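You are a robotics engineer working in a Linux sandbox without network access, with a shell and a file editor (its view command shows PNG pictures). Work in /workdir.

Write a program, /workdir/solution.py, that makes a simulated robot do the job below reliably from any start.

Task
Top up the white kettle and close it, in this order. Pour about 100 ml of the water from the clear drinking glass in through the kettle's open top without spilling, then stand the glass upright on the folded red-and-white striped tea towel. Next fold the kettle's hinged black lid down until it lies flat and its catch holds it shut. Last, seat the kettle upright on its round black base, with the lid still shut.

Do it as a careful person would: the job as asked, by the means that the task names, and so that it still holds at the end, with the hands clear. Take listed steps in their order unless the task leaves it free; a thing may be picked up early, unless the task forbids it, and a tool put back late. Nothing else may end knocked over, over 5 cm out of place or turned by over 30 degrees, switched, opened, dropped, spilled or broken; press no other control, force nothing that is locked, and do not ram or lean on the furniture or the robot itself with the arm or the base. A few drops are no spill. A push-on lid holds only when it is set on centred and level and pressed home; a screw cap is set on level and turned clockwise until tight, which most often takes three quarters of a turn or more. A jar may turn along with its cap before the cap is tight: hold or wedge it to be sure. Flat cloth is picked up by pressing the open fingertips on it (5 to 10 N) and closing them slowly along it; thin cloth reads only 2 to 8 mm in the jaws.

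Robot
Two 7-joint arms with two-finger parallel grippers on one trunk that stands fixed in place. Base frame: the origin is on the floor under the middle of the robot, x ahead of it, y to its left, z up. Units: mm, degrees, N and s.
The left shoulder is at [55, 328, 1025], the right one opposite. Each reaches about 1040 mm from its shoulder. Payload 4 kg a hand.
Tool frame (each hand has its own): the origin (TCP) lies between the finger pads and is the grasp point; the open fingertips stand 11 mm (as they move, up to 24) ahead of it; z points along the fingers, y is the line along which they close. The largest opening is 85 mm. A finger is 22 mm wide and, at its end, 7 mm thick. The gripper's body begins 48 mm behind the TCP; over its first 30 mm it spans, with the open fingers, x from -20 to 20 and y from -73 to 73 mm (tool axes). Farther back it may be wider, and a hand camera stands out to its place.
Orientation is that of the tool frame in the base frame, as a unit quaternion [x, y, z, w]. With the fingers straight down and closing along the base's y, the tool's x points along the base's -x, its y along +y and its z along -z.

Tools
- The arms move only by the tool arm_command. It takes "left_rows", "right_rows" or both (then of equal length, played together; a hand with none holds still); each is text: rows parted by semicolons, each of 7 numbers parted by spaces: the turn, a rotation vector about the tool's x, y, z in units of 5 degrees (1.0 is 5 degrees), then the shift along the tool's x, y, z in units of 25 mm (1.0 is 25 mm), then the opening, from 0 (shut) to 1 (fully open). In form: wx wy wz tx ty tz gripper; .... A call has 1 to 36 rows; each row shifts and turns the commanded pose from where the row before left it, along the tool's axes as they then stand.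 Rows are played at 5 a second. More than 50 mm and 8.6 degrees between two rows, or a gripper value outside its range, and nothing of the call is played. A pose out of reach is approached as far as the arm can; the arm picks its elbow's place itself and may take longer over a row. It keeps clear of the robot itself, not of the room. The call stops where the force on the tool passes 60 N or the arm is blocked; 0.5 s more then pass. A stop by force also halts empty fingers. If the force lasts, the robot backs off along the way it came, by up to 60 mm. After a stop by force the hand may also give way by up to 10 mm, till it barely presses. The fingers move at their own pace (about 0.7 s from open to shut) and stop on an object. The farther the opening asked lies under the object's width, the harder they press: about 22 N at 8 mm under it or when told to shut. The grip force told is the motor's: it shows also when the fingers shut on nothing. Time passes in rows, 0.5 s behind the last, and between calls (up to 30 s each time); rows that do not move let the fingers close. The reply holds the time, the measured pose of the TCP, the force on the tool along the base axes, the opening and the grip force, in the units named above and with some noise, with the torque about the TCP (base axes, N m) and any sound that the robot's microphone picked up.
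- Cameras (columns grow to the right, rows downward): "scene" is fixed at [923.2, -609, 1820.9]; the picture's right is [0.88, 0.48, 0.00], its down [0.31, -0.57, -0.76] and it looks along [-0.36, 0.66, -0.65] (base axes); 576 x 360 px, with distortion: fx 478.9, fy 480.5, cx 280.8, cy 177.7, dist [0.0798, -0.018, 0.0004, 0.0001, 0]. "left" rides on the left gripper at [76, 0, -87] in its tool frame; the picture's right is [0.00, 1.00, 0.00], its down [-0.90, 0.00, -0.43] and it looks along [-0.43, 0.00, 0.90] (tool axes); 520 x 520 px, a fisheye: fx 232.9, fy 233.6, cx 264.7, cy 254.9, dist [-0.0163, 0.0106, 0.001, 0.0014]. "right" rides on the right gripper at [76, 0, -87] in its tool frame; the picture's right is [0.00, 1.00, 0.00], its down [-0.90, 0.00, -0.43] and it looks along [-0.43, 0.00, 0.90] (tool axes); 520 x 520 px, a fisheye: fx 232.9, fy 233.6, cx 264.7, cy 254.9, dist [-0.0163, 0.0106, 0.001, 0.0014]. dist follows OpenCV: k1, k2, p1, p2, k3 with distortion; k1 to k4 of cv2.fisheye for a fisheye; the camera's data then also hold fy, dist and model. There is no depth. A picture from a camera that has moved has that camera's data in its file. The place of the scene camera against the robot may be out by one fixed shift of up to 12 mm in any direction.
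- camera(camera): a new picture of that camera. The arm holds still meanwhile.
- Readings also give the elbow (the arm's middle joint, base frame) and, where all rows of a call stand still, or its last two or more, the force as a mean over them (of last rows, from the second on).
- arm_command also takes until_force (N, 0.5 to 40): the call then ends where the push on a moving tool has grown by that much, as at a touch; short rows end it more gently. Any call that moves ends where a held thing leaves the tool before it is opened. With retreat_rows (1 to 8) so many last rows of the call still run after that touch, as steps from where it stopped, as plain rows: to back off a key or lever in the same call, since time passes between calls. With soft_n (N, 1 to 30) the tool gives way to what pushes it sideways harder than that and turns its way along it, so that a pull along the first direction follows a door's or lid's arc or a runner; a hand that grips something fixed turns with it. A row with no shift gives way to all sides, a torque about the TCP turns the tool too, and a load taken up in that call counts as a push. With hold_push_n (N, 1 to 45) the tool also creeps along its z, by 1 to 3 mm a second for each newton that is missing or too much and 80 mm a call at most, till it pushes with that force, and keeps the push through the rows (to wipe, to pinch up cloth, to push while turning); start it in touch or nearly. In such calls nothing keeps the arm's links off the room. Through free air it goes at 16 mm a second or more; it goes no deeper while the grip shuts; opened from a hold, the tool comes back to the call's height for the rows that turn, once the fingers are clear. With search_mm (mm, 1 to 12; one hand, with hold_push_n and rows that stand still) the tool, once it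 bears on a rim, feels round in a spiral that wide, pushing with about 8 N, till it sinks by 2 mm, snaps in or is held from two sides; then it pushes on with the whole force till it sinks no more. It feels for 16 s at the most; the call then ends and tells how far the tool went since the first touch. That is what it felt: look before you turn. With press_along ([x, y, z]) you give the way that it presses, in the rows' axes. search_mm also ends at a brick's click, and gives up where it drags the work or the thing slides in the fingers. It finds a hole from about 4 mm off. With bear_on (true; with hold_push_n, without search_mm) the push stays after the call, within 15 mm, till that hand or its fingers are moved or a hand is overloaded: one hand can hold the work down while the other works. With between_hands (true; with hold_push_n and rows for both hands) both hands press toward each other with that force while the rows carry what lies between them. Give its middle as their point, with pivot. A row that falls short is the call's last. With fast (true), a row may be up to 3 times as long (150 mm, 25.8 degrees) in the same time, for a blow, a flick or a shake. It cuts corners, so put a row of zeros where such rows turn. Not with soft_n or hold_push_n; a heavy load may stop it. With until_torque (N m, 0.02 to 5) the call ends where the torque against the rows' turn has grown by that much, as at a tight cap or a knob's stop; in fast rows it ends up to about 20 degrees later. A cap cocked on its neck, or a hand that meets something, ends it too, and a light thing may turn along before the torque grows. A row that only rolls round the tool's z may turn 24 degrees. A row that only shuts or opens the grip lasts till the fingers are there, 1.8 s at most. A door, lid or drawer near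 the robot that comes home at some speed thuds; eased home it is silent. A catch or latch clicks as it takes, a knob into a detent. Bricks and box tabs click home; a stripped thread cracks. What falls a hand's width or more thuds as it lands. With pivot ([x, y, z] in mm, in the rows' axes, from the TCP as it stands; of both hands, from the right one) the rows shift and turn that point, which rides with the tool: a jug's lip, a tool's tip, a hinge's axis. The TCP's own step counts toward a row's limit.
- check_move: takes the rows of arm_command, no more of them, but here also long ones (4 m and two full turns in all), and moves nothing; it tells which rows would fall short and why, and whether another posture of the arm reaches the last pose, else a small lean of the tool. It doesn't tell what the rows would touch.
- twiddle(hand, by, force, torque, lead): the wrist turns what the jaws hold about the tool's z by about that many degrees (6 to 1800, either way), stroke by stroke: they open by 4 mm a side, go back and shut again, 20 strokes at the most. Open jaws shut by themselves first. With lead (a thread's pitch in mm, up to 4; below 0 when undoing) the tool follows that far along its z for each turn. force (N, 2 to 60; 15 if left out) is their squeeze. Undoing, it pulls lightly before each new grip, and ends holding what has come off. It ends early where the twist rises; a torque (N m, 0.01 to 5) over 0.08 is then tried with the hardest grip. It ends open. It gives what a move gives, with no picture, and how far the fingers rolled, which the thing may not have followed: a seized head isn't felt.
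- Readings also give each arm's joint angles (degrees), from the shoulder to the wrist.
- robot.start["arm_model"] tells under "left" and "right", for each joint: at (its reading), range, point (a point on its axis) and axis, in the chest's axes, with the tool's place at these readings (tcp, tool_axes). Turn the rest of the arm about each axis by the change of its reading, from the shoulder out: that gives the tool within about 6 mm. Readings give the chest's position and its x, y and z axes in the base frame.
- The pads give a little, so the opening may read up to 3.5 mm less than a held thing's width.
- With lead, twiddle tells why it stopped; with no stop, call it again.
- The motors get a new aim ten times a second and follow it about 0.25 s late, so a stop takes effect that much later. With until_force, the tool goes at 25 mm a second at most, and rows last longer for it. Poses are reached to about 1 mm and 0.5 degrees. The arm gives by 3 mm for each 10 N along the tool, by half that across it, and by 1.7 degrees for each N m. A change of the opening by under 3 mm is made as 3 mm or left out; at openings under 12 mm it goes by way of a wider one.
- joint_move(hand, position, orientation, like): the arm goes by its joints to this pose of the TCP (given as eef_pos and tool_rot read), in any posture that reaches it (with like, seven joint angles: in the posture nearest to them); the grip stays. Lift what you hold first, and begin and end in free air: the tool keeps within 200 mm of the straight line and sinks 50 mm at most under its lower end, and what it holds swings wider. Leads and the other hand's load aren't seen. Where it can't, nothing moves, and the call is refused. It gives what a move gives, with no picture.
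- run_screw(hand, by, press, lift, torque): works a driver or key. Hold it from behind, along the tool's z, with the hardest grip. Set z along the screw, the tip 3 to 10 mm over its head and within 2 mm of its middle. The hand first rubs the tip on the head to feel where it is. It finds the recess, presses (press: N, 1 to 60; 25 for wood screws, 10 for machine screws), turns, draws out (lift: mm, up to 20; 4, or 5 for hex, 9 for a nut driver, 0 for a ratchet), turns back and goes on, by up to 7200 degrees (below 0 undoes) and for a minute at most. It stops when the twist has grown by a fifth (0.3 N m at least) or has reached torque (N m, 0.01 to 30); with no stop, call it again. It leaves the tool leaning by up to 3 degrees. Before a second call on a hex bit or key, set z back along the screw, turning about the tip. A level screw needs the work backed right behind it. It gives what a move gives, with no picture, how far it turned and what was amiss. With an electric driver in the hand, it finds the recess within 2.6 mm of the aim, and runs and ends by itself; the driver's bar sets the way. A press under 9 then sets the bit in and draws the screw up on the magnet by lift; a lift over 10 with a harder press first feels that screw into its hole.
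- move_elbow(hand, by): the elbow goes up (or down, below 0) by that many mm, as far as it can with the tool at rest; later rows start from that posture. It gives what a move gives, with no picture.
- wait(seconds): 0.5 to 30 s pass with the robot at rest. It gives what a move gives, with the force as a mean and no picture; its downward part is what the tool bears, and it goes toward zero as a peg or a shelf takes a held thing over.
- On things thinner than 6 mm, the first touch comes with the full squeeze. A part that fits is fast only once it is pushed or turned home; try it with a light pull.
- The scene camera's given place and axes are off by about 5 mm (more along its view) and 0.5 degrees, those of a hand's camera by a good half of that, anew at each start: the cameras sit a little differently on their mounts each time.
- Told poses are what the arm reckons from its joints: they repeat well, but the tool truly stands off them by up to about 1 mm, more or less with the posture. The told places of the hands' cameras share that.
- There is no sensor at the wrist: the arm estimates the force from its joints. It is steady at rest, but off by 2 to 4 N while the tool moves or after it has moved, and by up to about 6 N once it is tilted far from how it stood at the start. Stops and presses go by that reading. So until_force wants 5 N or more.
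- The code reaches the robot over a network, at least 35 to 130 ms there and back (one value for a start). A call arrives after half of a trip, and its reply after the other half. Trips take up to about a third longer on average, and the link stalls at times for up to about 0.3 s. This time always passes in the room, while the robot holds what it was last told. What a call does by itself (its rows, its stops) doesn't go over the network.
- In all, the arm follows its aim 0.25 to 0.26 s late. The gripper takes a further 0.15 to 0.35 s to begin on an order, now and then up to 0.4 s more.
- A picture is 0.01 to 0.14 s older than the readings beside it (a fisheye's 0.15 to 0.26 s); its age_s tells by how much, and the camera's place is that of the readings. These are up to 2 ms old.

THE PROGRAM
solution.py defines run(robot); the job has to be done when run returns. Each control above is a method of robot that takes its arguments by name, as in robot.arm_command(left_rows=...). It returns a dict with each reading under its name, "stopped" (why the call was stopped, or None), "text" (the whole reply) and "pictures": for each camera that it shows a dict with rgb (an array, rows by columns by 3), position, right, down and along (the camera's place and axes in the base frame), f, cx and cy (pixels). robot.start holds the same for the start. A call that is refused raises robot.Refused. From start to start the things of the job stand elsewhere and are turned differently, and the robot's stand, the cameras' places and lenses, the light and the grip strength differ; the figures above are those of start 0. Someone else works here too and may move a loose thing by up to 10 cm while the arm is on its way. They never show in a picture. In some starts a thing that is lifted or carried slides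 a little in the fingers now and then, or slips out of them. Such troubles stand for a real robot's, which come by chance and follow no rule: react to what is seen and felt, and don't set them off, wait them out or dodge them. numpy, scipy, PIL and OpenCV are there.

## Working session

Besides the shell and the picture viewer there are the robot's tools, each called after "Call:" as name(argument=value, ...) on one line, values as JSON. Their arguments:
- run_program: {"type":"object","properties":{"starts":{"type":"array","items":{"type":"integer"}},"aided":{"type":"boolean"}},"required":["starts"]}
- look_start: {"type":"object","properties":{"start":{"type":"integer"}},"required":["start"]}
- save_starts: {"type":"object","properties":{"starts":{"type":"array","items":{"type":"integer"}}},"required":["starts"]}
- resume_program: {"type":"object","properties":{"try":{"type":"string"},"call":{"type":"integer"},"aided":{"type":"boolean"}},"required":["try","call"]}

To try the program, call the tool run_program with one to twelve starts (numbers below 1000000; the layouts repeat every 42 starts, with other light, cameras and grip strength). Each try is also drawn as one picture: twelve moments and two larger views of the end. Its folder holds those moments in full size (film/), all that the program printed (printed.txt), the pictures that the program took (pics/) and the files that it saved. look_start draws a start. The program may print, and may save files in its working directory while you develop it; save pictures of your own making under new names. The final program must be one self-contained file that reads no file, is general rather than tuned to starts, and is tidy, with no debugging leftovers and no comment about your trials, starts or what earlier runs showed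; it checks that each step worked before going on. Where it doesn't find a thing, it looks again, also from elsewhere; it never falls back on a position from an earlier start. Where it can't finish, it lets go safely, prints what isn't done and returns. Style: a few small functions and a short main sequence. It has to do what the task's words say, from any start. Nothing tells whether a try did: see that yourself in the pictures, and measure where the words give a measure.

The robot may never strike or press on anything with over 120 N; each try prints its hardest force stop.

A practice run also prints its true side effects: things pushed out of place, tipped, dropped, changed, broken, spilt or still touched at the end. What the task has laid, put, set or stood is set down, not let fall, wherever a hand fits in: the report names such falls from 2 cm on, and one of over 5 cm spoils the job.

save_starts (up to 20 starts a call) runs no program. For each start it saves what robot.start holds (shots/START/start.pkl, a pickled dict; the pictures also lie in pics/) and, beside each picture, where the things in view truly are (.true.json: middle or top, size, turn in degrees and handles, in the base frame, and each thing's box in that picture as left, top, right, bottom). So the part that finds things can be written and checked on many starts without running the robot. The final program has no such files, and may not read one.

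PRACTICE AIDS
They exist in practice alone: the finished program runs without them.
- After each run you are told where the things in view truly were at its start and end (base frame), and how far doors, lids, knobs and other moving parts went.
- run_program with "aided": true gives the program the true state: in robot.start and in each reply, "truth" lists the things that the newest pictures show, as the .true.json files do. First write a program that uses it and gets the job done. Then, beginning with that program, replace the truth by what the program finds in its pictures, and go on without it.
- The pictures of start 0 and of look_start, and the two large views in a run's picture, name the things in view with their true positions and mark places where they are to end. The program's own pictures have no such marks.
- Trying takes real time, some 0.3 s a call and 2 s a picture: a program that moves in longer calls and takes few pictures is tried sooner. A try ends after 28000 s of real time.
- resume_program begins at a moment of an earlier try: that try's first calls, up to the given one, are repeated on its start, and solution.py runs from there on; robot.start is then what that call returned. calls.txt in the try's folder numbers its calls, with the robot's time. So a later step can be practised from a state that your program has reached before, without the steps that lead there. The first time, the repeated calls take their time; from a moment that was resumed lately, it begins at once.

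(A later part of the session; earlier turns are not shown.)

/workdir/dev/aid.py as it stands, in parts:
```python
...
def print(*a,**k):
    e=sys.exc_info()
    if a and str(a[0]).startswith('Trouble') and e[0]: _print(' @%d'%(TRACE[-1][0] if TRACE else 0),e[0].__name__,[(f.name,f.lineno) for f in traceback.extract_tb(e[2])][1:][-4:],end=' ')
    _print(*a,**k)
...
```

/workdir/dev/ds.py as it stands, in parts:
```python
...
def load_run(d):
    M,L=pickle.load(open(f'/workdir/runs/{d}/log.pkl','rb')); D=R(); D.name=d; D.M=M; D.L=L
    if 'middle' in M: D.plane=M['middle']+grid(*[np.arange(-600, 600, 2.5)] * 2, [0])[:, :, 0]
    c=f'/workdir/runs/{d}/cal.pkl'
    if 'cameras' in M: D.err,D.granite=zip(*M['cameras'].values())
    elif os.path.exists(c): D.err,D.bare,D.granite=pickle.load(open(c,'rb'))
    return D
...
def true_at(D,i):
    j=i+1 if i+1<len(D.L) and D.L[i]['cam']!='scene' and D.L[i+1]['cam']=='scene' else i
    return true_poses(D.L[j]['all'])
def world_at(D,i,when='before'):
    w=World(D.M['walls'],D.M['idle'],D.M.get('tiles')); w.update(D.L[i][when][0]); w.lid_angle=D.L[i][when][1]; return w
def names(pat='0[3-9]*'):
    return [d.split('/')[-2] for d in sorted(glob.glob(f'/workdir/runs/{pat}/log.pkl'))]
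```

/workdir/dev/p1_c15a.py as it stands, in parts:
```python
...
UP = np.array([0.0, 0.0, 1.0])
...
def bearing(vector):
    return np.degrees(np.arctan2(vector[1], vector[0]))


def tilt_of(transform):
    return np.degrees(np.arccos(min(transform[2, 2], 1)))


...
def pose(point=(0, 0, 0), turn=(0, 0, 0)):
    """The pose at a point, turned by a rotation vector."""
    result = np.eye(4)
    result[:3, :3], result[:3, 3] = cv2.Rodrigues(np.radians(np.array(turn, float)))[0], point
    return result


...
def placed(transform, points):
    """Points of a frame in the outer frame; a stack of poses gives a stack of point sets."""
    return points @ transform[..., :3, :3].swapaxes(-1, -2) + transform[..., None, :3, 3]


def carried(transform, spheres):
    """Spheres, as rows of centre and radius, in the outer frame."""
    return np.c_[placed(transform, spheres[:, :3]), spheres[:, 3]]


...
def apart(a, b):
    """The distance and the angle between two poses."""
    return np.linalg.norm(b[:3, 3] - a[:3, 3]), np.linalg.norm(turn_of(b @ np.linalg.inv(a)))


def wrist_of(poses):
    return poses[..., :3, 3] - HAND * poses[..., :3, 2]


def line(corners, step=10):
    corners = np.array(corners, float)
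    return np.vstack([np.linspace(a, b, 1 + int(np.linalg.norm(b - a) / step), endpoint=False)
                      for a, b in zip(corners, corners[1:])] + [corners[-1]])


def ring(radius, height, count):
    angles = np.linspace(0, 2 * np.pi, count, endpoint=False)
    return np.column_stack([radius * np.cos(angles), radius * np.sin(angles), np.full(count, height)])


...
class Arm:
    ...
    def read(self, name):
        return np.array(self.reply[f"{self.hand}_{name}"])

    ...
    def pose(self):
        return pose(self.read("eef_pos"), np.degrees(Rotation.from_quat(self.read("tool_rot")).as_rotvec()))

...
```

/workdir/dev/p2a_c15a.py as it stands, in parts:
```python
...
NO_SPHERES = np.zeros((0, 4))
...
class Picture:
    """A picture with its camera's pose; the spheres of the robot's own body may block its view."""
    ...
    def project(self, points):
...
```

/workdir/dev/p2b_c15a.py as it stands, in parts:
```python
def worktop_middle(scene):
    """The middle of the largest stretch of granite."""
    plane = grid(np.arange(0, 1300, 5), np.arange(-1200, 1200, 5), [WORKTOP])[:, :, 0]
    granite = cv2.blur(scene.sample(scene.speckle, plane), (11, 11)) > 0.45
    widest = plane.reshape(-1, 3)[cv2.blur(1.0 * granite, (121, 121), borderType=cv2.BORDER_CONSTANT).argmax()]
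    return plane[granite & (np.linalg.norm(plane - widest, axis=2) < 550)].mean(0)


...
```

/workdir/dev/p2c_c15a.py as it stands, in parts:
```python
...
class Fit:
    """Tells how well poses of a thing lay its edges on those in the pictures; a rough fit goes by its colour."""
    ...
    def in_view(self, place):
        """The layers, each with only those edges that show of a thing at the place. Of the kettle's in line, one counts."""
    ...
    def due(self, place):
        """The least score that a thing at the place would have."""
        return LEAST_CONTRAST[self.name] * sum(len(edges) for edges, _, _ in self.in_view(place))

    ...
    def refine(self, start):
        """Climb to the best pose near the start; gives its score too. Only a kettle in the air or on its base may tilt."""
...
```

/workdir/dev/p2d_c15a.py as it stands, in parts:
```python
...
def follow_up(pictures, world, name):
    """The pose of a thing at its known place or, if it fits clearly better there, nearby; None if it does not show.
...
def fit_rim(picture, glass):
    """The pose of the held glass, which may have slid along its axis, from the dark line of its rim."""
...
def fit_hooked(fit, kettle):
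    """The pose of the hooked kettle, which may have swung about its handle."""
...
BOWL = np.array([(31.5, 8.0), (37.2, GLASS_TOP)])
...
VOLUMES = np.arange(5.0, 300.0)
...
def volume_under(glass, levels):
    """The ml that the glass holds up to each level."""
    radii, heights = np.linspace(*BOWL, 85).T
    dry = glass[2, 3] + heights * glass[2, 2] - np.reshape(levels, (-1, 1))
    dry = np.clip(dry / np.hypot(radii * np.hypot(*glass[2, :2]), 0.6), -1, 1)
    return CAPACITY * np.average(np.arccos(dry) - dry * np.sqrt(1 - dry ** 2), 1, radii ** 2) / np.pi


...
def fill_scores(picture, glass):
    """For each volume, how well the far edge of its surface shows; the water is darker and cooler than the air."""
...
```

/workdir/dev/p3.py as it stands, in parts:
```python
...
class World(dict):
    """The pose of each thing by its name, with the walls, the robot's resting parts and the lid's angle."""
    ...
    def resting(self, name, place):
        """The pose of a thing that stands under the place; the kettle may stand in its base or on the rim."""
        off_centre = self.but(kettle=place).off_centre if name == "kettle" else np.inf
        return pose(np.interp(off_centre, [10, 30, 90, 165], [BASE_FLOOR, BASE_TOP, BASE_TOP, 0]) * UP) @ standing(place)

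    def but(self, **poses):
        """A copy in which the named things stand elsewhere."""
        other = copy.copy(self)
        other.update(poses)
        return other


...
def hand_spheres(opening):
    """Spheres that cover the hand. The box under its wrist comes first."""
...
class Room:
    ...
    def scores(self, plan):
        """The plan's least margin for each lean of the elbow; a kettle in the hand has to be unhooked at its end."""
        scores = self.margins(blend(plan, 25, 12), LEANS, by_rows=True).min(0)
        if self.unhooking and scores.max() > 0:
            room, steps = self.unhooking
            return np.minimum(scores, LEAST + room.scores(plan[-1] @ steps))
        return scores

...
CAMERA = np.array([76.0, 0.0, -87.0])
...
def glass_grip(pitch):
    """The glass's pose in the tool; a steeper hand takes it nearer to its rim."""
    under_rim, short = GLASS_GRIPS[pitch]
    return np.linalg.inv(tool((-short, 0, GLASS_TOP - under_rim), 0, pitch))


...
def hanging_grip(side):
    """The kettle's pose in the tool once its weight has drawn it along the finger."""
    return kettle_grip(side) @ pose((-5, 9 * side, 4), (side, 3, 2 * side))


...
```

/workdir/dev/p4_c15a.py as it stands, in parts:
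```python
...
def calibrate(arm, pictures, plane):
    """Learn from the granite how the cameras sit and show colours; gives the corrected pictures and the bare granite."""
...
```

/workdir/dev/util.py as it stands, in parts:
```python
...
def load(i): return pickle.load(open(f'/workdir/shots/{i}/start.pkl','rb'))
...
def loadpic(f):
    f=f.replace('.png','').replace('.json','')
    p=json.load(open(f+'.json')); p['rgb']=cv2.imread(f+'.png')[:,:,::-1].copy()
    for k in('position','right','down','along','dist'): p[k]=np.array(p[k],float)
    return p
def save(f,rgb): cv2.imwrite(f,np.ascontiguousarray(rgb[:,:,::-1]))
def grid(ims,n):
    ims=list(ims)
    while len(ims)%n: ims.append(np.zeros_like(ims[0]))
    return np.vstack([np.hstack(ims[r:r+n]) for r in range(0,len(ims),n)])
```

View /workdir/dev/v.png

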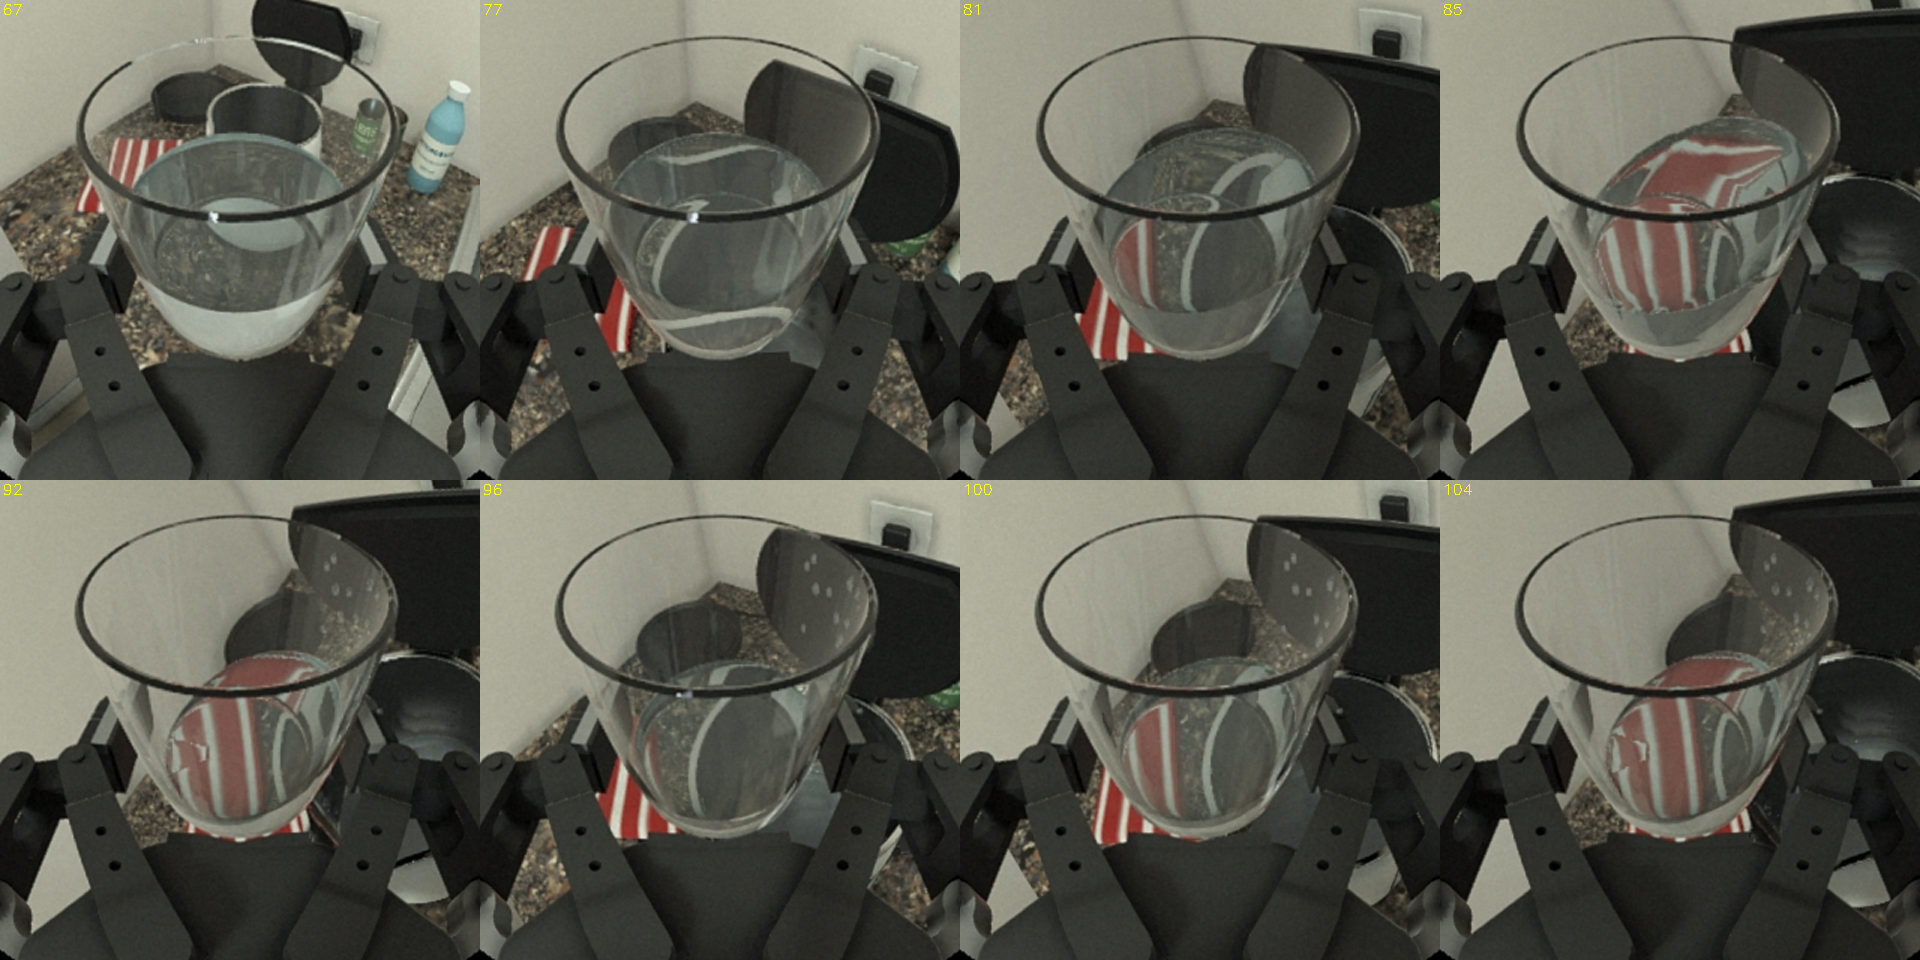

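```bash
cd /workdir/dev; cat > m3.py <<'E'
# replay helpers for runs of the final build (no log)
import sys,glob,pickle,os
for f in('p1','p2a','p2b','p3','p2c','p2d','p4','devw'): exec(open(f+'.py').read())
import util
np.set_printoptions(precision=1,suppress=True,linewidth=200)
class Run:
    def __init__(s,r):
        s.d=f'/workdir/runs/{r}/pics/'
        hs={h:sorted(glob.glob(s.d+f'*_{h}.png')) for h in('left','right')}
        s.hand=max(hs,key=lambda h:len(hs[h])); s.ns=[int(f.split('/')[-1][:3]) for f in hs[s.hand]]
        c=f'/workdir/runs/{r}/cal2.pkl'
        if not os.path.exists(c):
            first=Picture(util.loadpic(s.d+'000_scene')); middle=worktop_middle(first)
            plane=middle+grid(*[np.arange(-600,600,2.5)]*2,[0])[:,:,0]
            ps=[Picture(util.loadpic(s.d+f'{n:03d}_{s.hand}')) for n in s.ns[1:4]]+[Picture(util.loadpic(s.d+f'{s.ns[3]+1:03d}_scene')),first]
            class A: cameras={s.hand:(), 'scene':()}
            a=A(); calibrate(a,ps,plane); pickle.dump(a.cameras,open(c,'wb'))
        s.cams=pickle.load(open(c,'rb'))
    def pic(s,n,scene=False):
        k='scene' if scene else s.hand
        return Picture(util.loadpic(s.d+f'{n+scene:03d}_{k}'),NO_SPHERES,*s.cams[k])
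    def tool(s,n):
        T=np.eye(4); a=np.arctan2(0.43,0.9); T[:3,:3]=np.array([[0,1,0],[-np.cos(a),0,-np.sin(a)],[-np.sin(a),0,np.cos(a)]]).T; T[:3,3]=CAMERA
        return s.pic(n).told@np.linalg.inv(T)
E
cat > m4.py <<'E'
exec(open('m3.py').read())
R=Run('090_start37806'); print(R.cams)
import matplotlib; matplotlib.use('Agg'); import matplotlib.pyplot as plt
fig,ax=plt.subplots(2,1,figsize=(12,8))
for k,ns in enumerate(((67,72,77,81,85),(92,96,100,104))):
    tot=0
    for n in ns:
        T=R.tool(n); pitch=30 if -T[2,2]>0.4 else 15
        if n==67: G=glass_grip(pitch); print(pitch)
        p=R.pic(n); g=fit_rim(p,T@G); s=fill_scores(p,g); tot=tot+s
        print(n,(np.linalg.inv(T@G)@g)[:3,3],tilt_of(g),VOLUMES[s.argmax()],s.max())
        ax[k].plot(VOLUMES,s,label=str(n))
    ax[k].plot(VOLUMES,tot,'k'); ax[k].legend(); print(VOLUMES[tot.argmax()])
plt.savefig('v.png')
E
python m4.py
```

```text
{'left': (array([ 1.1,  2. ,  1.3,  0.4,  0.4, -0.1]), array([4.7, 4.6, 4.5], dtype=float32)), 'scene': (array([ 1.3,  2.9, 16.5,  0.1, -0. , -0.2]), array([4.8, 4.7, 4.5], dtype=float32))}Traceback (most recent call last):
  File "/workdir/dev/m4.py", line 3, in <module>
    import matplotlib; matplotlib.use('Agg'); import matplotlib.pyplot as plt
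    ^^^^^^^^^^^^^^^^^
ModuleNotFoundError: No module named 'matplotlib'
```

View /workdir/dev/v.png

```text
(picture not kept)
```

```bash
cd /workdir/dev; cat > m4.py <<'E'
exec(open('m3.py').read())
R=Run('090_start37806')
def shore(g,v):
    low,high=(placed(g,ring(r,h,96)) for r,h in BOWL); lv=np.arange(low[:,2].min(),high[:,2].min(),0.25)
    l=np.interp(v,volume_under(g,lv),lv); part=(l-low[:,2])/(high-low)[:,2]
    return (low+part[:,None]*(high-low))[(part>0)&(part<1)]
ims=[]
for k,ns in enumerate(((67,72,77,81,85),(92,96,100,104))):
    tot=0
    for n in ns:
        T=R.tool(n)
        if n==67: pitch=30 if -T[2,2]>0.4 else 15; G=glass_grip(pitch); print(pitch)
        p=R.pic(n); g=fit_rim(p,T@G); s=fill_scores(p,g); tot=tot+s
        print(n,(np.linalg.inv(T@G)@g)[:3,3],round(tilt_of(g),1),VOLUMES[s.argmax()],round(s.max()))
        if k:
            print(np.round(s[:110:3]).astype(int))
            im=cv2.resize(p.data['rgb'][200:400,165:365],(600,600),interpolation=cv2.INTER_CUBIC)
            for v,c in ((20,(255,255,0)),(72,(0,255,0))):
                for u in (p.project(shore(g,v))-[165,200]+0.5)*3: cv2.circle(im,tuple(u.astype(int)),1,c,-1)
            ims.append(im)
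    print('tot',VOLUMES[tot.argmax()]); print(np.round(tot[:200:3]).astype(int))
util.save('v.png',util.grid(ims,2))
E
python m4.py
```

```text
15
67 [ 4.4 -1.  -4. ] 0.1 170.0 21
72 [ 4.9 -1.  -4. ] 1.5 166.0 26
77 [ 4.9 -1.  -4. ] 0.5 225.0 17
81 [ 4.9 -1.  -4. ] 14.8 167.0 16
85 [ 4.9 -1.  -4. ] 29.8 178.0 13
tot 167.0
[  8  20  32  25  11   8   9   8   6   2  -6 -18 -26 -28 -22 -18 -14  -3  17  30  29  15   4  -4  -9  -7  -4  -7  -8  -5  -4  -9 -12 -12 -18 -24 -21 -11  -5  -1  -4 -11 -21 -28 -31 -28 -27 -35 -45
 -49 -50 -41  -4  52  74  57  33  18  28  37  25  14   5   2   0   0   4]
92 [ 5.9 -0.5 -4. ] 30.0 16.0 13
[ -3  -9   4  11  12   9   8   6   4   3   2   0  -3  -5  -5  -6  -6  -5  -6  -7  -8 -11 -13 -15 -17 -14  -7  -1   0   0   1   1  -1  -2  -1   0   1]
96 [ 4.9 -0.5 -3.5] 9.8 196.0 16
[-7 -5  1  7 13 10  5 -1 -5 -6 -4  0  1  1 -1 -3 -4 -3 -1  1  1  1  2  3  1  2  4  4  4  3 -2 -7 -9 -7 -5 -2  1]
100 [ 5.9 -0.5 -4. ] 19.8 177.0 16
[ -1   3   9  10   5  -1  -3  -4  -6  -8 -10 -11 -11  -8  -5  -2  -1  -2  -4  -5  -4   1   1  -3  -5  -6  -4  -1   0  -3  -4  -3  -2  -1   1   4   5]
104 [ 5.9 -0.5 -4. ] 30.1 17.0 13
[ -2  -9  -1  10  13   9   7   6   5   4   3   0  -2  -5  -5  -4  -5  -5  -6  -6  -7 -11 -14 -17 -18 -16  -9  -1   1   1   0   0  -1  -1   0   2   2]
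tot 16.0
[-13 -20  13  37  43  26  17   7  -2  -7  -9 -12 -16 -17 -16 -16 -16 -14 -17 -18 -18 -20 -24 -31 -39 -35 -15   1   5   2  -5 -10 -12 -11  -5   3   8   9  10  11   7   2   2   3   1  -3  -3   0   2
  -1  -5  -4   3  13  23  31  36  35  28  22  19  18  17  15  14  15  18]
```

View /workdir/dev/v.png

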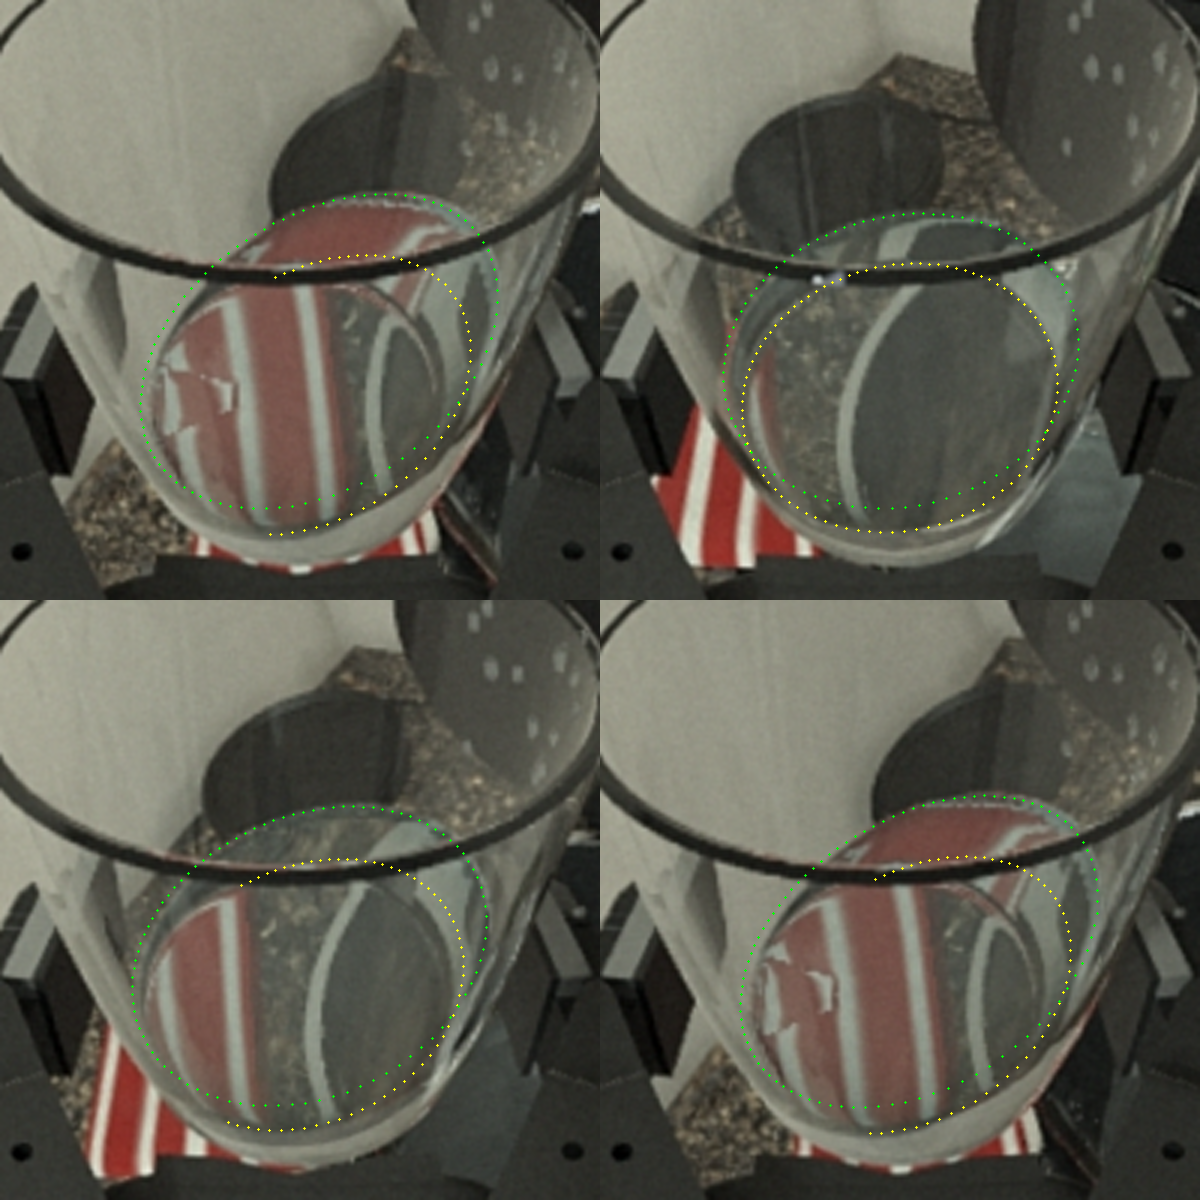

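```bash
cd /workdir/dev; cat > m5.py <<'E'
from util import *
import sys
r=sys.argv[1]; ims=[]
for n in sys.argv[2:]:
    p=loadpic(f'/workdir/runs/{r}/pics/{int(n)+1:03d}_scene')
    x,y=project(p,[926,457,1000]).astype(int)
    im=cv2.resize(p['rgb'][y-55:y+55,x-55:x+55],(275,275),interpolation=cv2.INTER_CUBIC); im=(255*(im/255)**0.7).astype(np.uint8)
    cv2.putText(im,n,(2,14),0,0.5,(255,255,0),1); ims.append(im)
save('v.png',grid(ims,6))
E
python m5.py 090_start37806 297 309 313 316 321 331 339 342 346 351 357 367 370 377 388 394 411 421 427 437 440 445 450 453 458 464 472 475 479 483 489 497; sed -n '265,473p' ../runs/090_start37806/calls.txt | awk '{printf "%s", substr($4,1,1)} END{print ""}'
```

```text
caaawccajjjjjjjwccjwccwccajwccjjjjjjjwccaaaaawccwccawccaawccaaawccajjjjjjwccwccajjjwccaajjjjaawccajjwccjjjjjjjjjjjjjjwccaaaaaaawccaaawccajjjjjjwccwccaawccajwccwccajwccjjjwccaaaaawccwccawccawccaaawccajjjjwccwcc
```

View /workdir/dev/v.png

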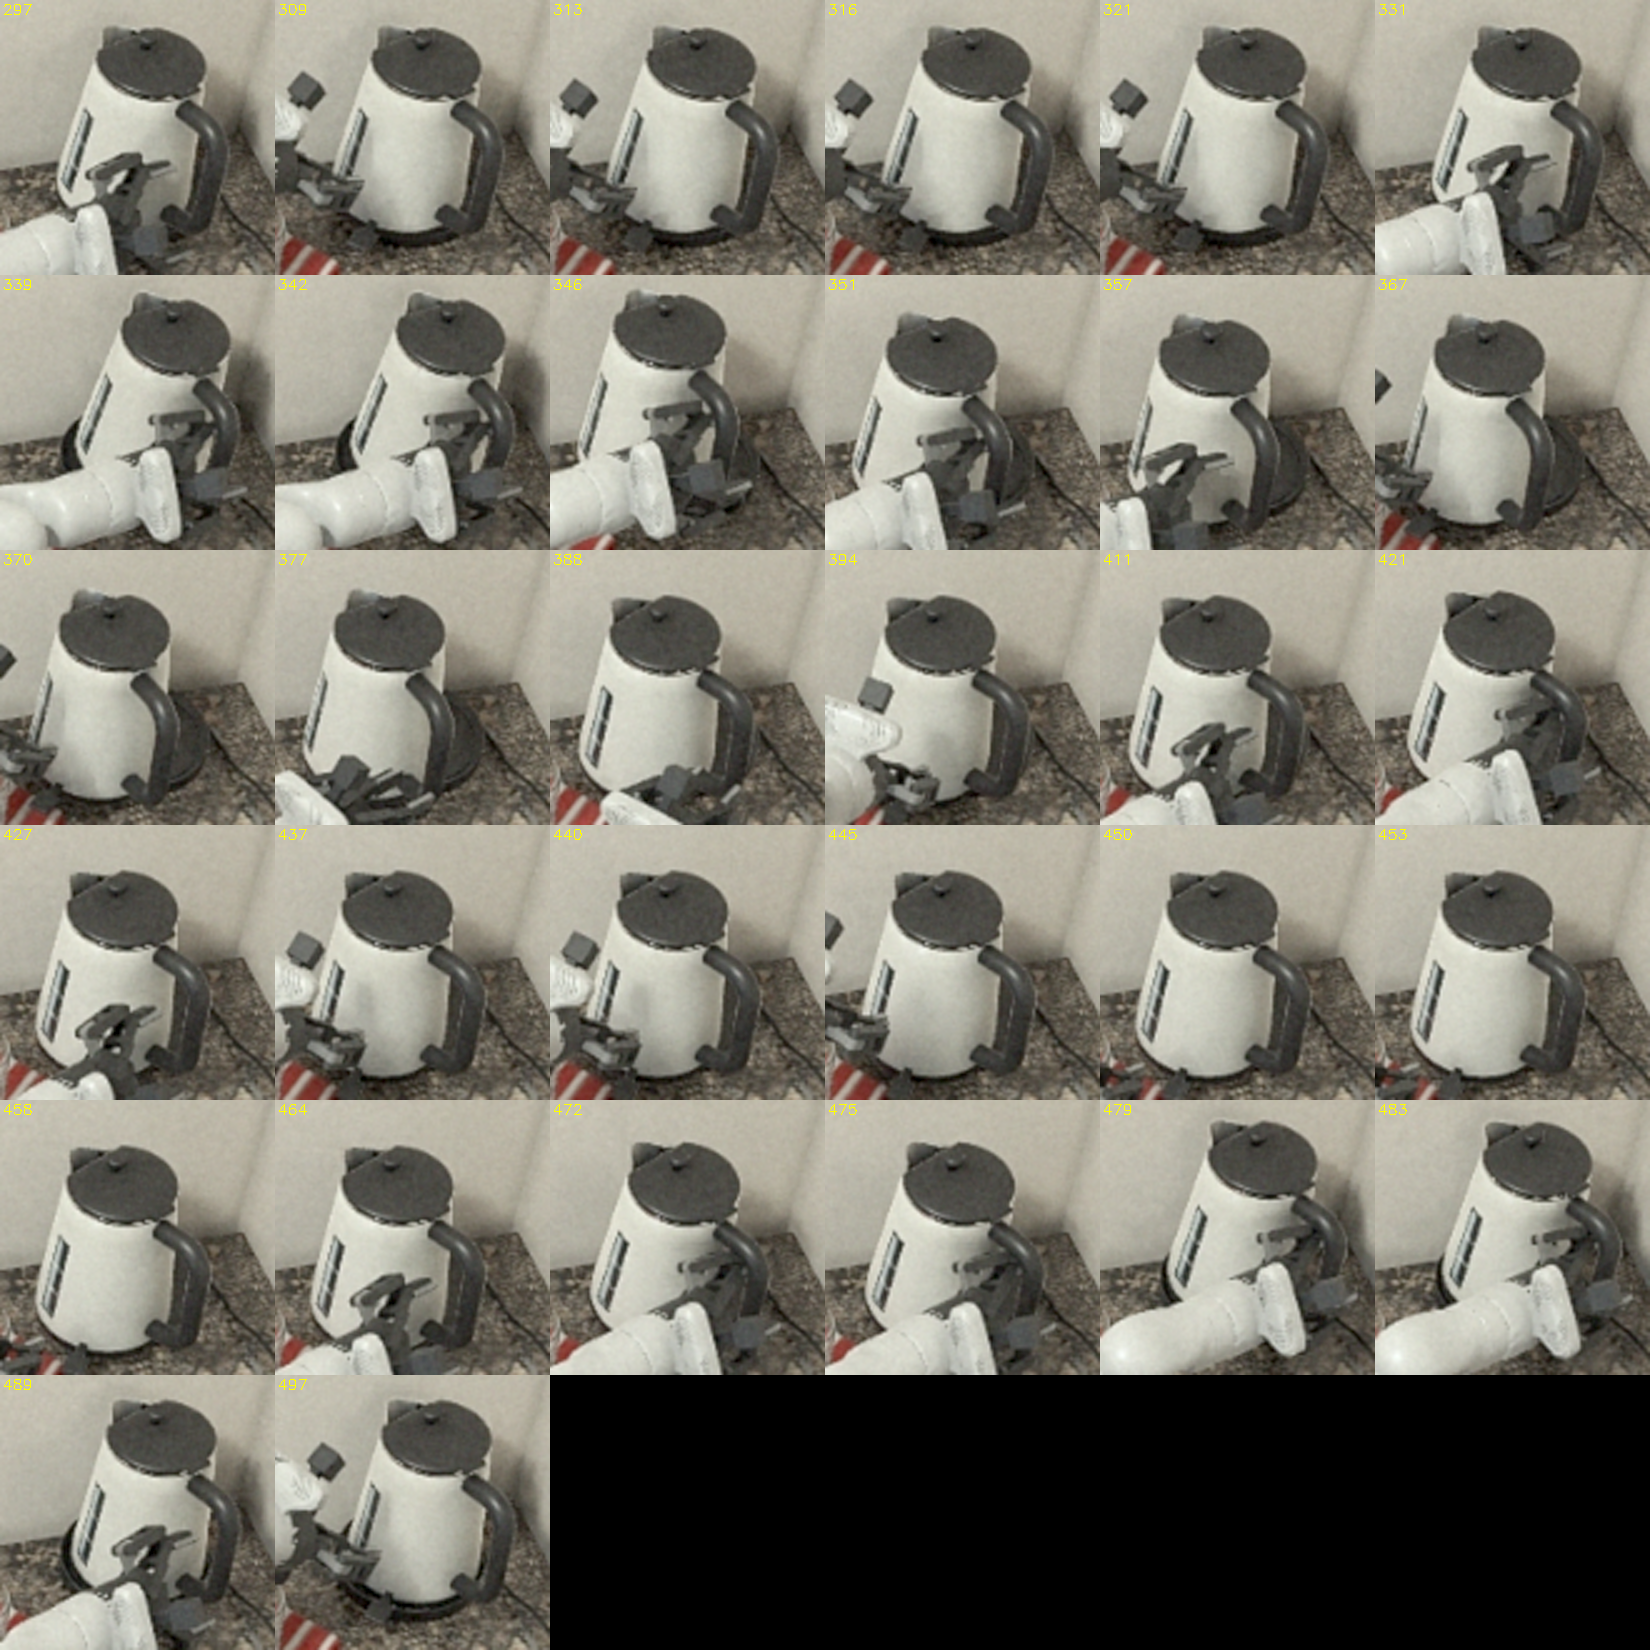

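```bash
cd /workdir/dev; cat > m6.py <<'E'
exec(open('m3.py').read())
R=Run('090_start37806')
W=World((np.zeros((0,3)),np.zeros(0)),np.zeros((1,3))); W.lid_angle=0
true=pose([926,457,910]); W['base']=true.copy(); W['glass']=pose([702,360,927]); W['towel']=pose([705,362,910],129*UP)
def pics(n):
    T=R.tool(n); body=np.vstack([carried(T,hand_spheres(70))+[0,0,0,10],np.insert(line([wrist_of(T),[55,328,1025]],50),3,60,axis=1)])
    return [Picture(p.data,body,*R.cams[k]) for p,k in((R.pic(n),R.hand),(R.pic(n,True),'scene'))]
for n in (272,279,283,287,291,297,309,313,316,321,331,339,342,346,351,357,367,370,377,388,394,411,421,427,437,440,445,450,453,458,464,472,475,479,483,489,497,500):
    P=pics(n); T=R.tool(n)
    held=n in(272,279,283,287,291,339,342,346,351,421,472,475,479,483)
    if held: W['kettle']=fit_hooked(Fit(P,W,'kettle'),T@hanging_grip(1))
    else:
        if W['kettle'][2,3]>935: W['kettle']=W.resting('kettle',W['kettle'])
        k=follow_up(P,W,'kettle')
        if k is not None: W['kettle']=k
    f=Fit(P,W,'base'); s0=f.scores(true,np.eye(4)[None],1)[0]; s,b=f.refine(W['base']); fu=follow_up(P,W,'base')
    print(n,'H' if held else ' ','kettle',(W['kettle']-true)[:3,3],'tilt %.0f yaw %.0f'%(tilt_of(W['kettle']),bearing(W['kettle'][:3,0])),'| at truth %.0f due %.0f'%(s0,f.due(true)*.6),'refine %.0f'%s,(b-true)[:2,3],'follow',None if fu is None else (fu-true)[:2,3])
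E
python m6.py
```

```text
272 H kettle [-170.8 -323.8   95.3] tilt 4 yaw -58 | at truth 55 due 22 refine 56 [1. 0.] follow [1. 0.]
279 H kettle [-10.2  -3.7  95.4] tilt 6 yaw -75 | at truth 29 due 7 refine 30 [ 1.  -0.5] follow [ 1.  -0.5]
283 H kettle [-13.   -4.8  27.6] tilt 7 yaw -70 | at truth -0 due 3 refine 8 [4. 2.] follow None
287 H kettle [-19.7 -16.3  16.9] tilt 2 yaw -70 | at truth -1 due 4 refine 3 [ 1.5 -3.5] follow None
291 H kettle [-17.3 -13.3  18.3] tilt 2 yaw -71 | at truth -3 due 4 refine 3 [ 1.5 -2.5] follow None
297   kettle [-17.1 -12.2  19. ] tilt 1 yaw -71 | at truth -6 due 5 refine -1 [ 2.  -1.5] follow None
309   kettle [-19.7 -15.6  14.6] tilt 4 yaw -69 | at truth 12 due 7 refine 12 [0. 0.] follow [0. 0.]
313   kettle [-19.6 -15.6  15.1] tilt 4 yaw -69 | at truth 8 due 7 refine 4 [ -0.5 -26. ] follow [-55.  -28.5]
316   kettle [-19.6 -15.6  15.1] tilt 4 yaw -69 | at truth 8 due 7 refine -2 [ 13.5 -30.5] follow [-54.5 -28. ]
321   kettle [-19.6 -15.6  15.1] tilt 4 yaw -69 | at truth 9 due 7 refine -3 [ 13.5 -31. ] follow [-54.5 -28. ]
331   kettle [-17.6 -13.   18. ] tilt 2 yaw -70 | at truth -2 due 4 refine -3 [2. 0.] follow None
339 H kettle [ 9.  -2.  18.3] tilt 4 yaw -77 | at truth 16 due 3 refine 17 [ 0.5 -2.5] follow [ 0.5 -2.5]
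342 H kettle [ 8.4 -3.7 18. ] tilt 3 yaw -78 | at truth 15 due 3 refine 16 [ 0.5 -2.5] follow [ 0.5 -2.5]
346 H kettle [-57.6 -19.8  52. ] tilt 2 yaw -76 | at truth 9 due 4 refine 9 [0. 0.] follow None
351 H kettle [-59.4 -27.1  23.2] tilt 2 yaw -75 | at truth 14 due 6 refine 14 [-1.  0.] follow [-1.  0.]
357   kettle [-54.8 -27.   21.2] tilt 2 yaw -79 | at truth 23 due 9 refine 23 [0. 0.] follow [0. 0.]
367   kettle [-57.3 -29.9  16.6] tilt 0 yaw -78 | at truth 22 due 6 refine 22 [ 0.  -0.5] follow [ 0.  -0.5]
370   kettle [-57.3 -29.9  16.6] tilt 0 yaw -78 | at truth 23 due 6 refine 23 [0. 0.] follow [0. 0.]
377   kettle [-57.1 -30.4  19.9] tilt 1 yaw -79 | at truth 30 due 11 refine 37 [ 0.5 -2.5] follow [ 0.5 -2.5]
388   kettle [-56.  -30.1  22.3] tilt 3 yaw -63 | at truth 14 due 10 refine 19 [ 2.5 -0.5] follow [ 2.5 -0.5]
394   kettle [-57.5 -33.6  14.6] tilt 1 yaw -62 | at truth 15 due 7 refine 15 [-2.  -2.5] follow [-2.  -2.5]
411   kettle [-56.2 -30.9  21.3] tilt 2 yaw -63 | at truth 8 due 6 refine 7 [-0.5 14.5] follow None
421 H kettle [-51.3 -26.5  26.4] tilt 4 yaw -62 | at truth -1 due 2 refine 1 [-2.  4.] follow None
427   kettle [-48.8 -32.3  21.9] tilt 3 yaw -65 | at truth 9 due 5 refine 9 [0. 0.] follow None
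437   kettle [-50.2 -35.7  15.5] tilt 1 yaw -63 | at truth 9 due 2 refine 9 [0. 0.] follow None
440   kettle [-50.2 -35.7  15.5] tilt 1 yaw -63 | at truth 10 due 2 refine 10 [0. 0.] follow [0. 0.]
445   kettle [-50.5 -34.6  15.2] tilt 0 yaw -63 | at truth 2 due 5 refine 0 [0. 6.] follow None
450   kettle [-50.8 -35.3  17.7] tilt 0 yaw -63 | at truth 3 due 4 refine 5 [-3.5 -7. ] follow None
453   kettle [-50.8 -35.3  17.7] tilt 0 yaw -63 | at truth 3 due 4 refine 5 [-4.5 -8.5] follow None
458   kettle [-50.8 -35.3  17.7] tilt 0 yaw -63 | at truth 4 due 4 refine 7 [-4.5 -8.5] follow None
464   kettle [-49.3 -34.1  20.6] tilt 2 yaw -65 | at truth 10 due 6 refine 10 [0. 5.] follow [0. 5.]
472 H kettle [-43.  -28.4  25.1] tilt 5 yaw -64 | at truth -1 due 1 refine -1 [1.5 0.5] follow None
475 H kettle [-43.  -28.4  25.1] tilt 5 yaw -64 | at truth -0 due 1 refine -0 [1.  0.5] follow None
479 H kettle [-1.8 -1.7 16.5] tilt 2 yaw -64 | at truth 2 due 4 refine 2 [ 1.  -0.5] follow None
483 H kettle [-0.9 -0.1 16.2] tilt 2 yaw -64 | at truth 1 due 5 refine 2 [-0.5  0. ] follow None
489   kettle [ 5.7 -1.7 14.4] tilt 2 yaw -69 | at truth 15 due 6 refine 15 [ 1. -4.] follow [ 1. -4.]
497   kettle [ 3.9 -4.   9. ] tilt 0 yaw -68 | at truth 46 due 14 refine 59 [2. 0.] follow [2. 0.]
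500   kettle [ 3.9 -4.   9. ] tilt 0 yaw -68 | at truth 47 due 14 refine 60 [2. 0.] follow [2. 0.]
```

```bash
cd /workdir/dev; cat > m7.py <<'E'
exec(open('m6.py').read().split('for n in (272')[0])
ims=[]
for n,k,yaw in ((309,(-19.7,-15.6,14.6),-69),(313,(-19.7,-15.6,14.6),-69),(367,(-57.3,-29.9,16.6),-78)):
    P=pics(n); W['kettle']=pose(np.add(k,[926,457,910]),yaw*UP); W['kettle']=Fit(P,W,'kettle').refine(W['kettle'])[1]
    f=Fit(P,W,'base'); false=pose([926-55,457-28.5,910])
    for p,box in zip(P,(260,70)):
        c=p.project(np.array([900,440,930.])).astype(int); x0,y0=np.clip(c-box//2,0,None); sc=520/box
        im=cv2.resize(p.data['rgb'][y0:y0+box,x0:x0+box],(520,520),interpolation=cv2.INTER_CUBIC); im=(255*(im/255)**0.6).astype(np.uint8)
        for pl,col in((true,(0,255,0)),(false,(255,255,0))):
            for e,q,image in f.in_view(pl):
                if q is p:
                    for u in (p.project(placed(pl,e[:,0]))-[x0,y0]+.5)*sc: cv2.circle(im,tuple(u.astype(int)),1,col,-1)
        ims.append(im)
    for pl in(true,false): print(n,[round(Fit([p],W,'base').scores(pl,np.eye(4)[None],1)[0]) for p in P],round(f.due(pl)))
util.save('v.png',util.grid(ims[::2]+ims[1::2],3))
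E
python m7.py; python - <<'E'
import glob,pickle
from collections import Counter
c=Counter(); 
for f in sorted(glob.glob('/workdir/runs/*/log.pkl')): c[f.split('/')[-2][:3]]+=1
print(c)
E
```

```text
309 [4, 8] 12
309 [10, 15] 19
313 [2, 7] 12
313 [7, 14] 20
367 [0, 22] 10
367 [-11, 15] 20
Counter({'039': 12, '045': 12, '053': 12, '054': 12, '062': 12, '064': 12, '067': 12, '080': 12, '081': 12, '082': 12, '083': 12, '084': 12, '087': 12, '020': 10, '042': 10, '043': 10, '044': 9, '025': 8, '029': 8, '030': 8, '073': 8, '022': 6, '033': 6, '038': 6, '015': 5, '018': 4, '021': 4, '023': 4, '032': 4, '019': 3, '016': 2, '017': 2, '024': 1, '026': 1, '027': 1, '028': 1, '031': 1, '034': 1, '035': 1, '036': 1, '037': 1, '040': 1, '041': 1, '048': 1, '049': 1, '050': 1, '051': 1, '052': 1, '055': 1, '056': 1, '057': 1, '058': 1, '059': 1, '060': 1, '061': 1, '063': 1, '065': 1, '066': 1, '086': 1})
```

View /workdir/dev/v.png

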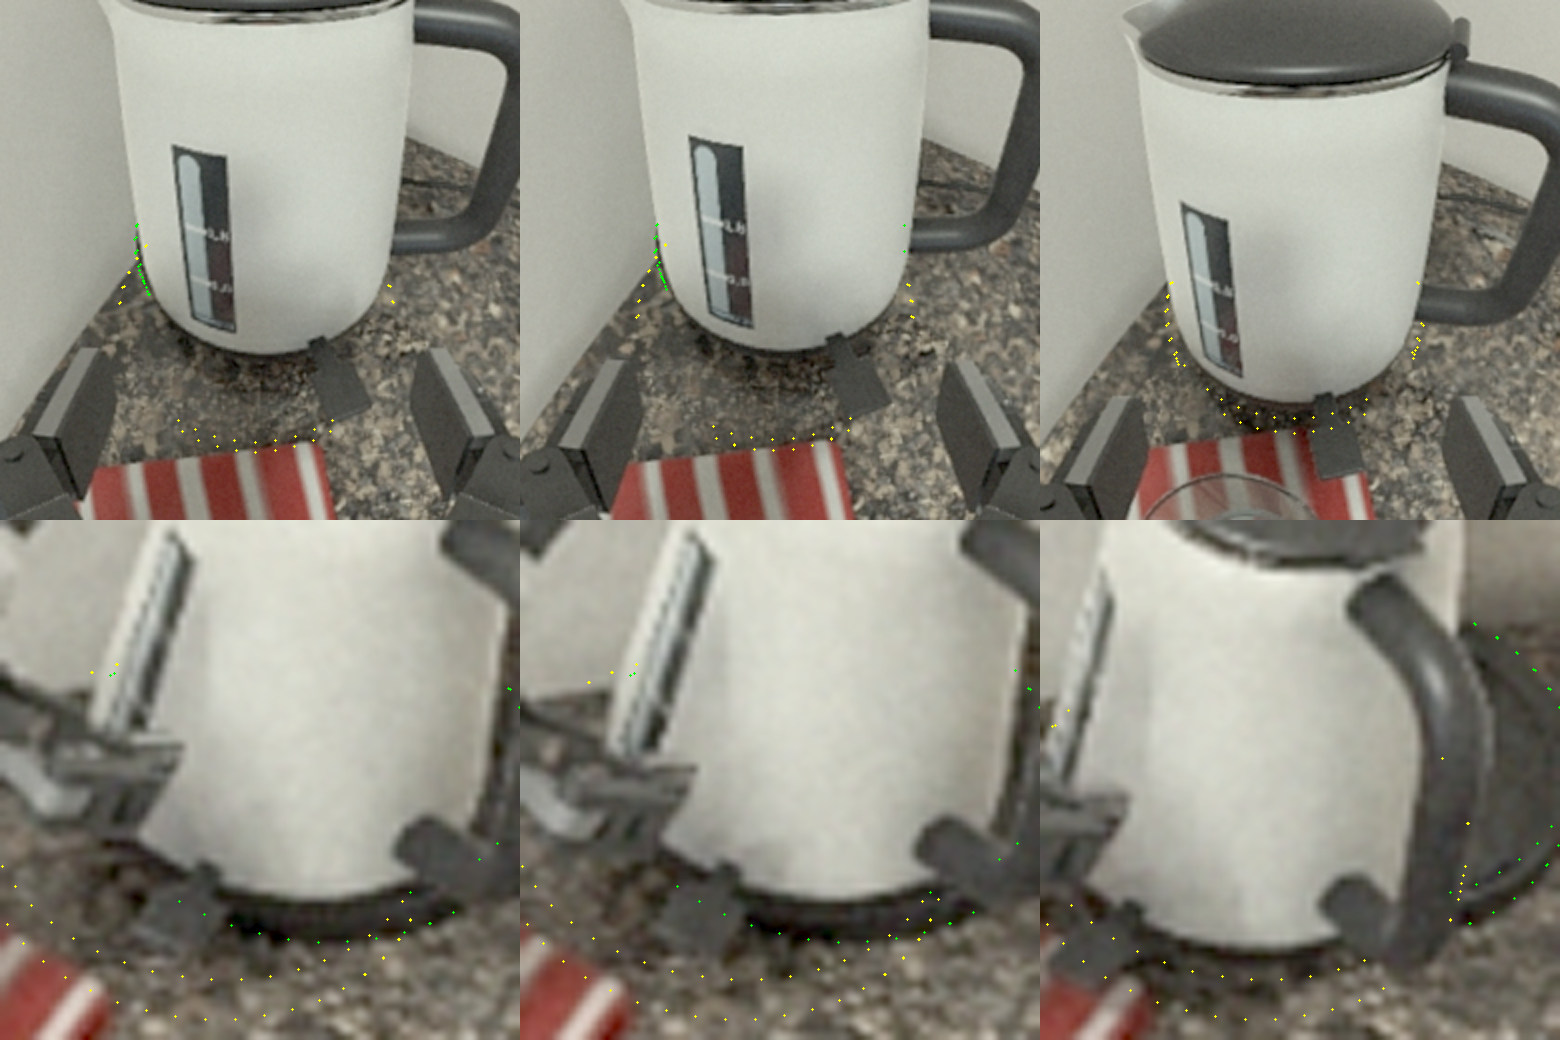

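```bash
cd /workdir/dev; for f in p1 p2a p2b p2c p2d p3 p4; do cp $f.py ${f}_c16.py; done; cat > m8.py <<'E'
exec(open('ds.py').read())
from multiprocessing import Pool
def one(d):
    D=load_run(d); out=[]; n=0
    for i,l in enumerate(D.L):
        if l['cam']=='scene' or 'before' not in l or 'base' not in l['before'][0] or 'kettle' not in l['before'][0]: continue
        b,a=world_at(D,i),world_at(D,i,'after')
        if a.but(base=b['base']).off_centre>130: continue
        n+=1; mv=apart(b['base'],a['base'])[0]
        if mv>12:
            T=true_at(D,i).get('base') if l['all'] else None
            P=[pic(D,i),pic(D,i+1)]; w=a.but(base=b['base']); f=Fit(P,w,'base'); s,r=f.refine(b['base']); s2=f.scores(a['base'],np.eye(4)[None],1)[0]
            out.append('%s %d %s z%.0f mv%.0f refine %.0f(%.0fmm)/%.0f new %.0f/%.0f err %s'%(d,i,'H' if l['load'] else ' ',a['kettle'][2,3]-910,mv,s,apart(r,b['base'])[0],f.due(r),s2,f.due(a['base']),'-' if T is None else '%.0f>%.0f'%(apart(T,b['base'])[0],apart(T,a['base'])[0])))
    return n,out,bool(D.L[0]['all'])
ds=[d for d in names('0[5-8]*') if d[:3] in('054','062','064','067','073','080','081','082','083','084','087')]
with Pool(os.cpu_count()) as p: R_=p.map(one,ds)
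print(os.cpu_count(),sum(r[0] for r in R_),sorted({d[:3] for d,r in zip(ds,R_) if r[2]}))
for r in R_:
    for o in r[1]: print(o)
E
time python m8.py
```

```text
multiprocessing.pool.RemoteTraceback: 
"""
Traceback (most recent call last):
  File "/workdir/dev/m8.py", line 14, in one
    return n,out,bool(D.L[0]['all'])
                      ~~~^^^
IndexError: list index out of range
"""

The above exception was the direct cause of the following exception:

Traceback (most recent call last):
  File "/workdir/dev/m8.py", line 16, in <module>
    with Pool(os.cpu_count()) as p: R_=p.map(one,ds)
                                       ~~~~~^^^^^^^^
IndexError: list index out of range

real	0m5.373s
user	0m2.735s
sys	0m4.328s
```

```bash
cd /workdir/dev; sed -i "s/bool(D.L\[0\]\['all'\])/bool(D.L and D.L[0]['all'])/" m8.py; time python m8.py
```

```text
2 909 []
062_start8412 58 H z17 mv14 refine 67(14mm)/17 new 67/17 err -
062_start8412 64 H z20 mv13 refine 60(13mm)/15 new 60/15 err -
064_start8441 70 H z33 mv13 refine 73(13mm)/24 new 73/24 err -
064_start8441 78   z19 mv13 refine 125(13mm)/37 new 125/37 err -
073_start16836 66   z17 mv14 refine 85(14mm)/32 new 86/32 err -
082_start21000 74 H z22 mv15 refine 65(15mm)/17 new 66/17 err -
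084_start25232 58   z18 mv13 refine 86(13mm)/29 new 87/29 err -
084_start25235 76   z16 mv16 refine 87(16mm)/30 new 88/30 err -
real	0m3.888s
user	0m2.698s
sys	0m3.386s
```

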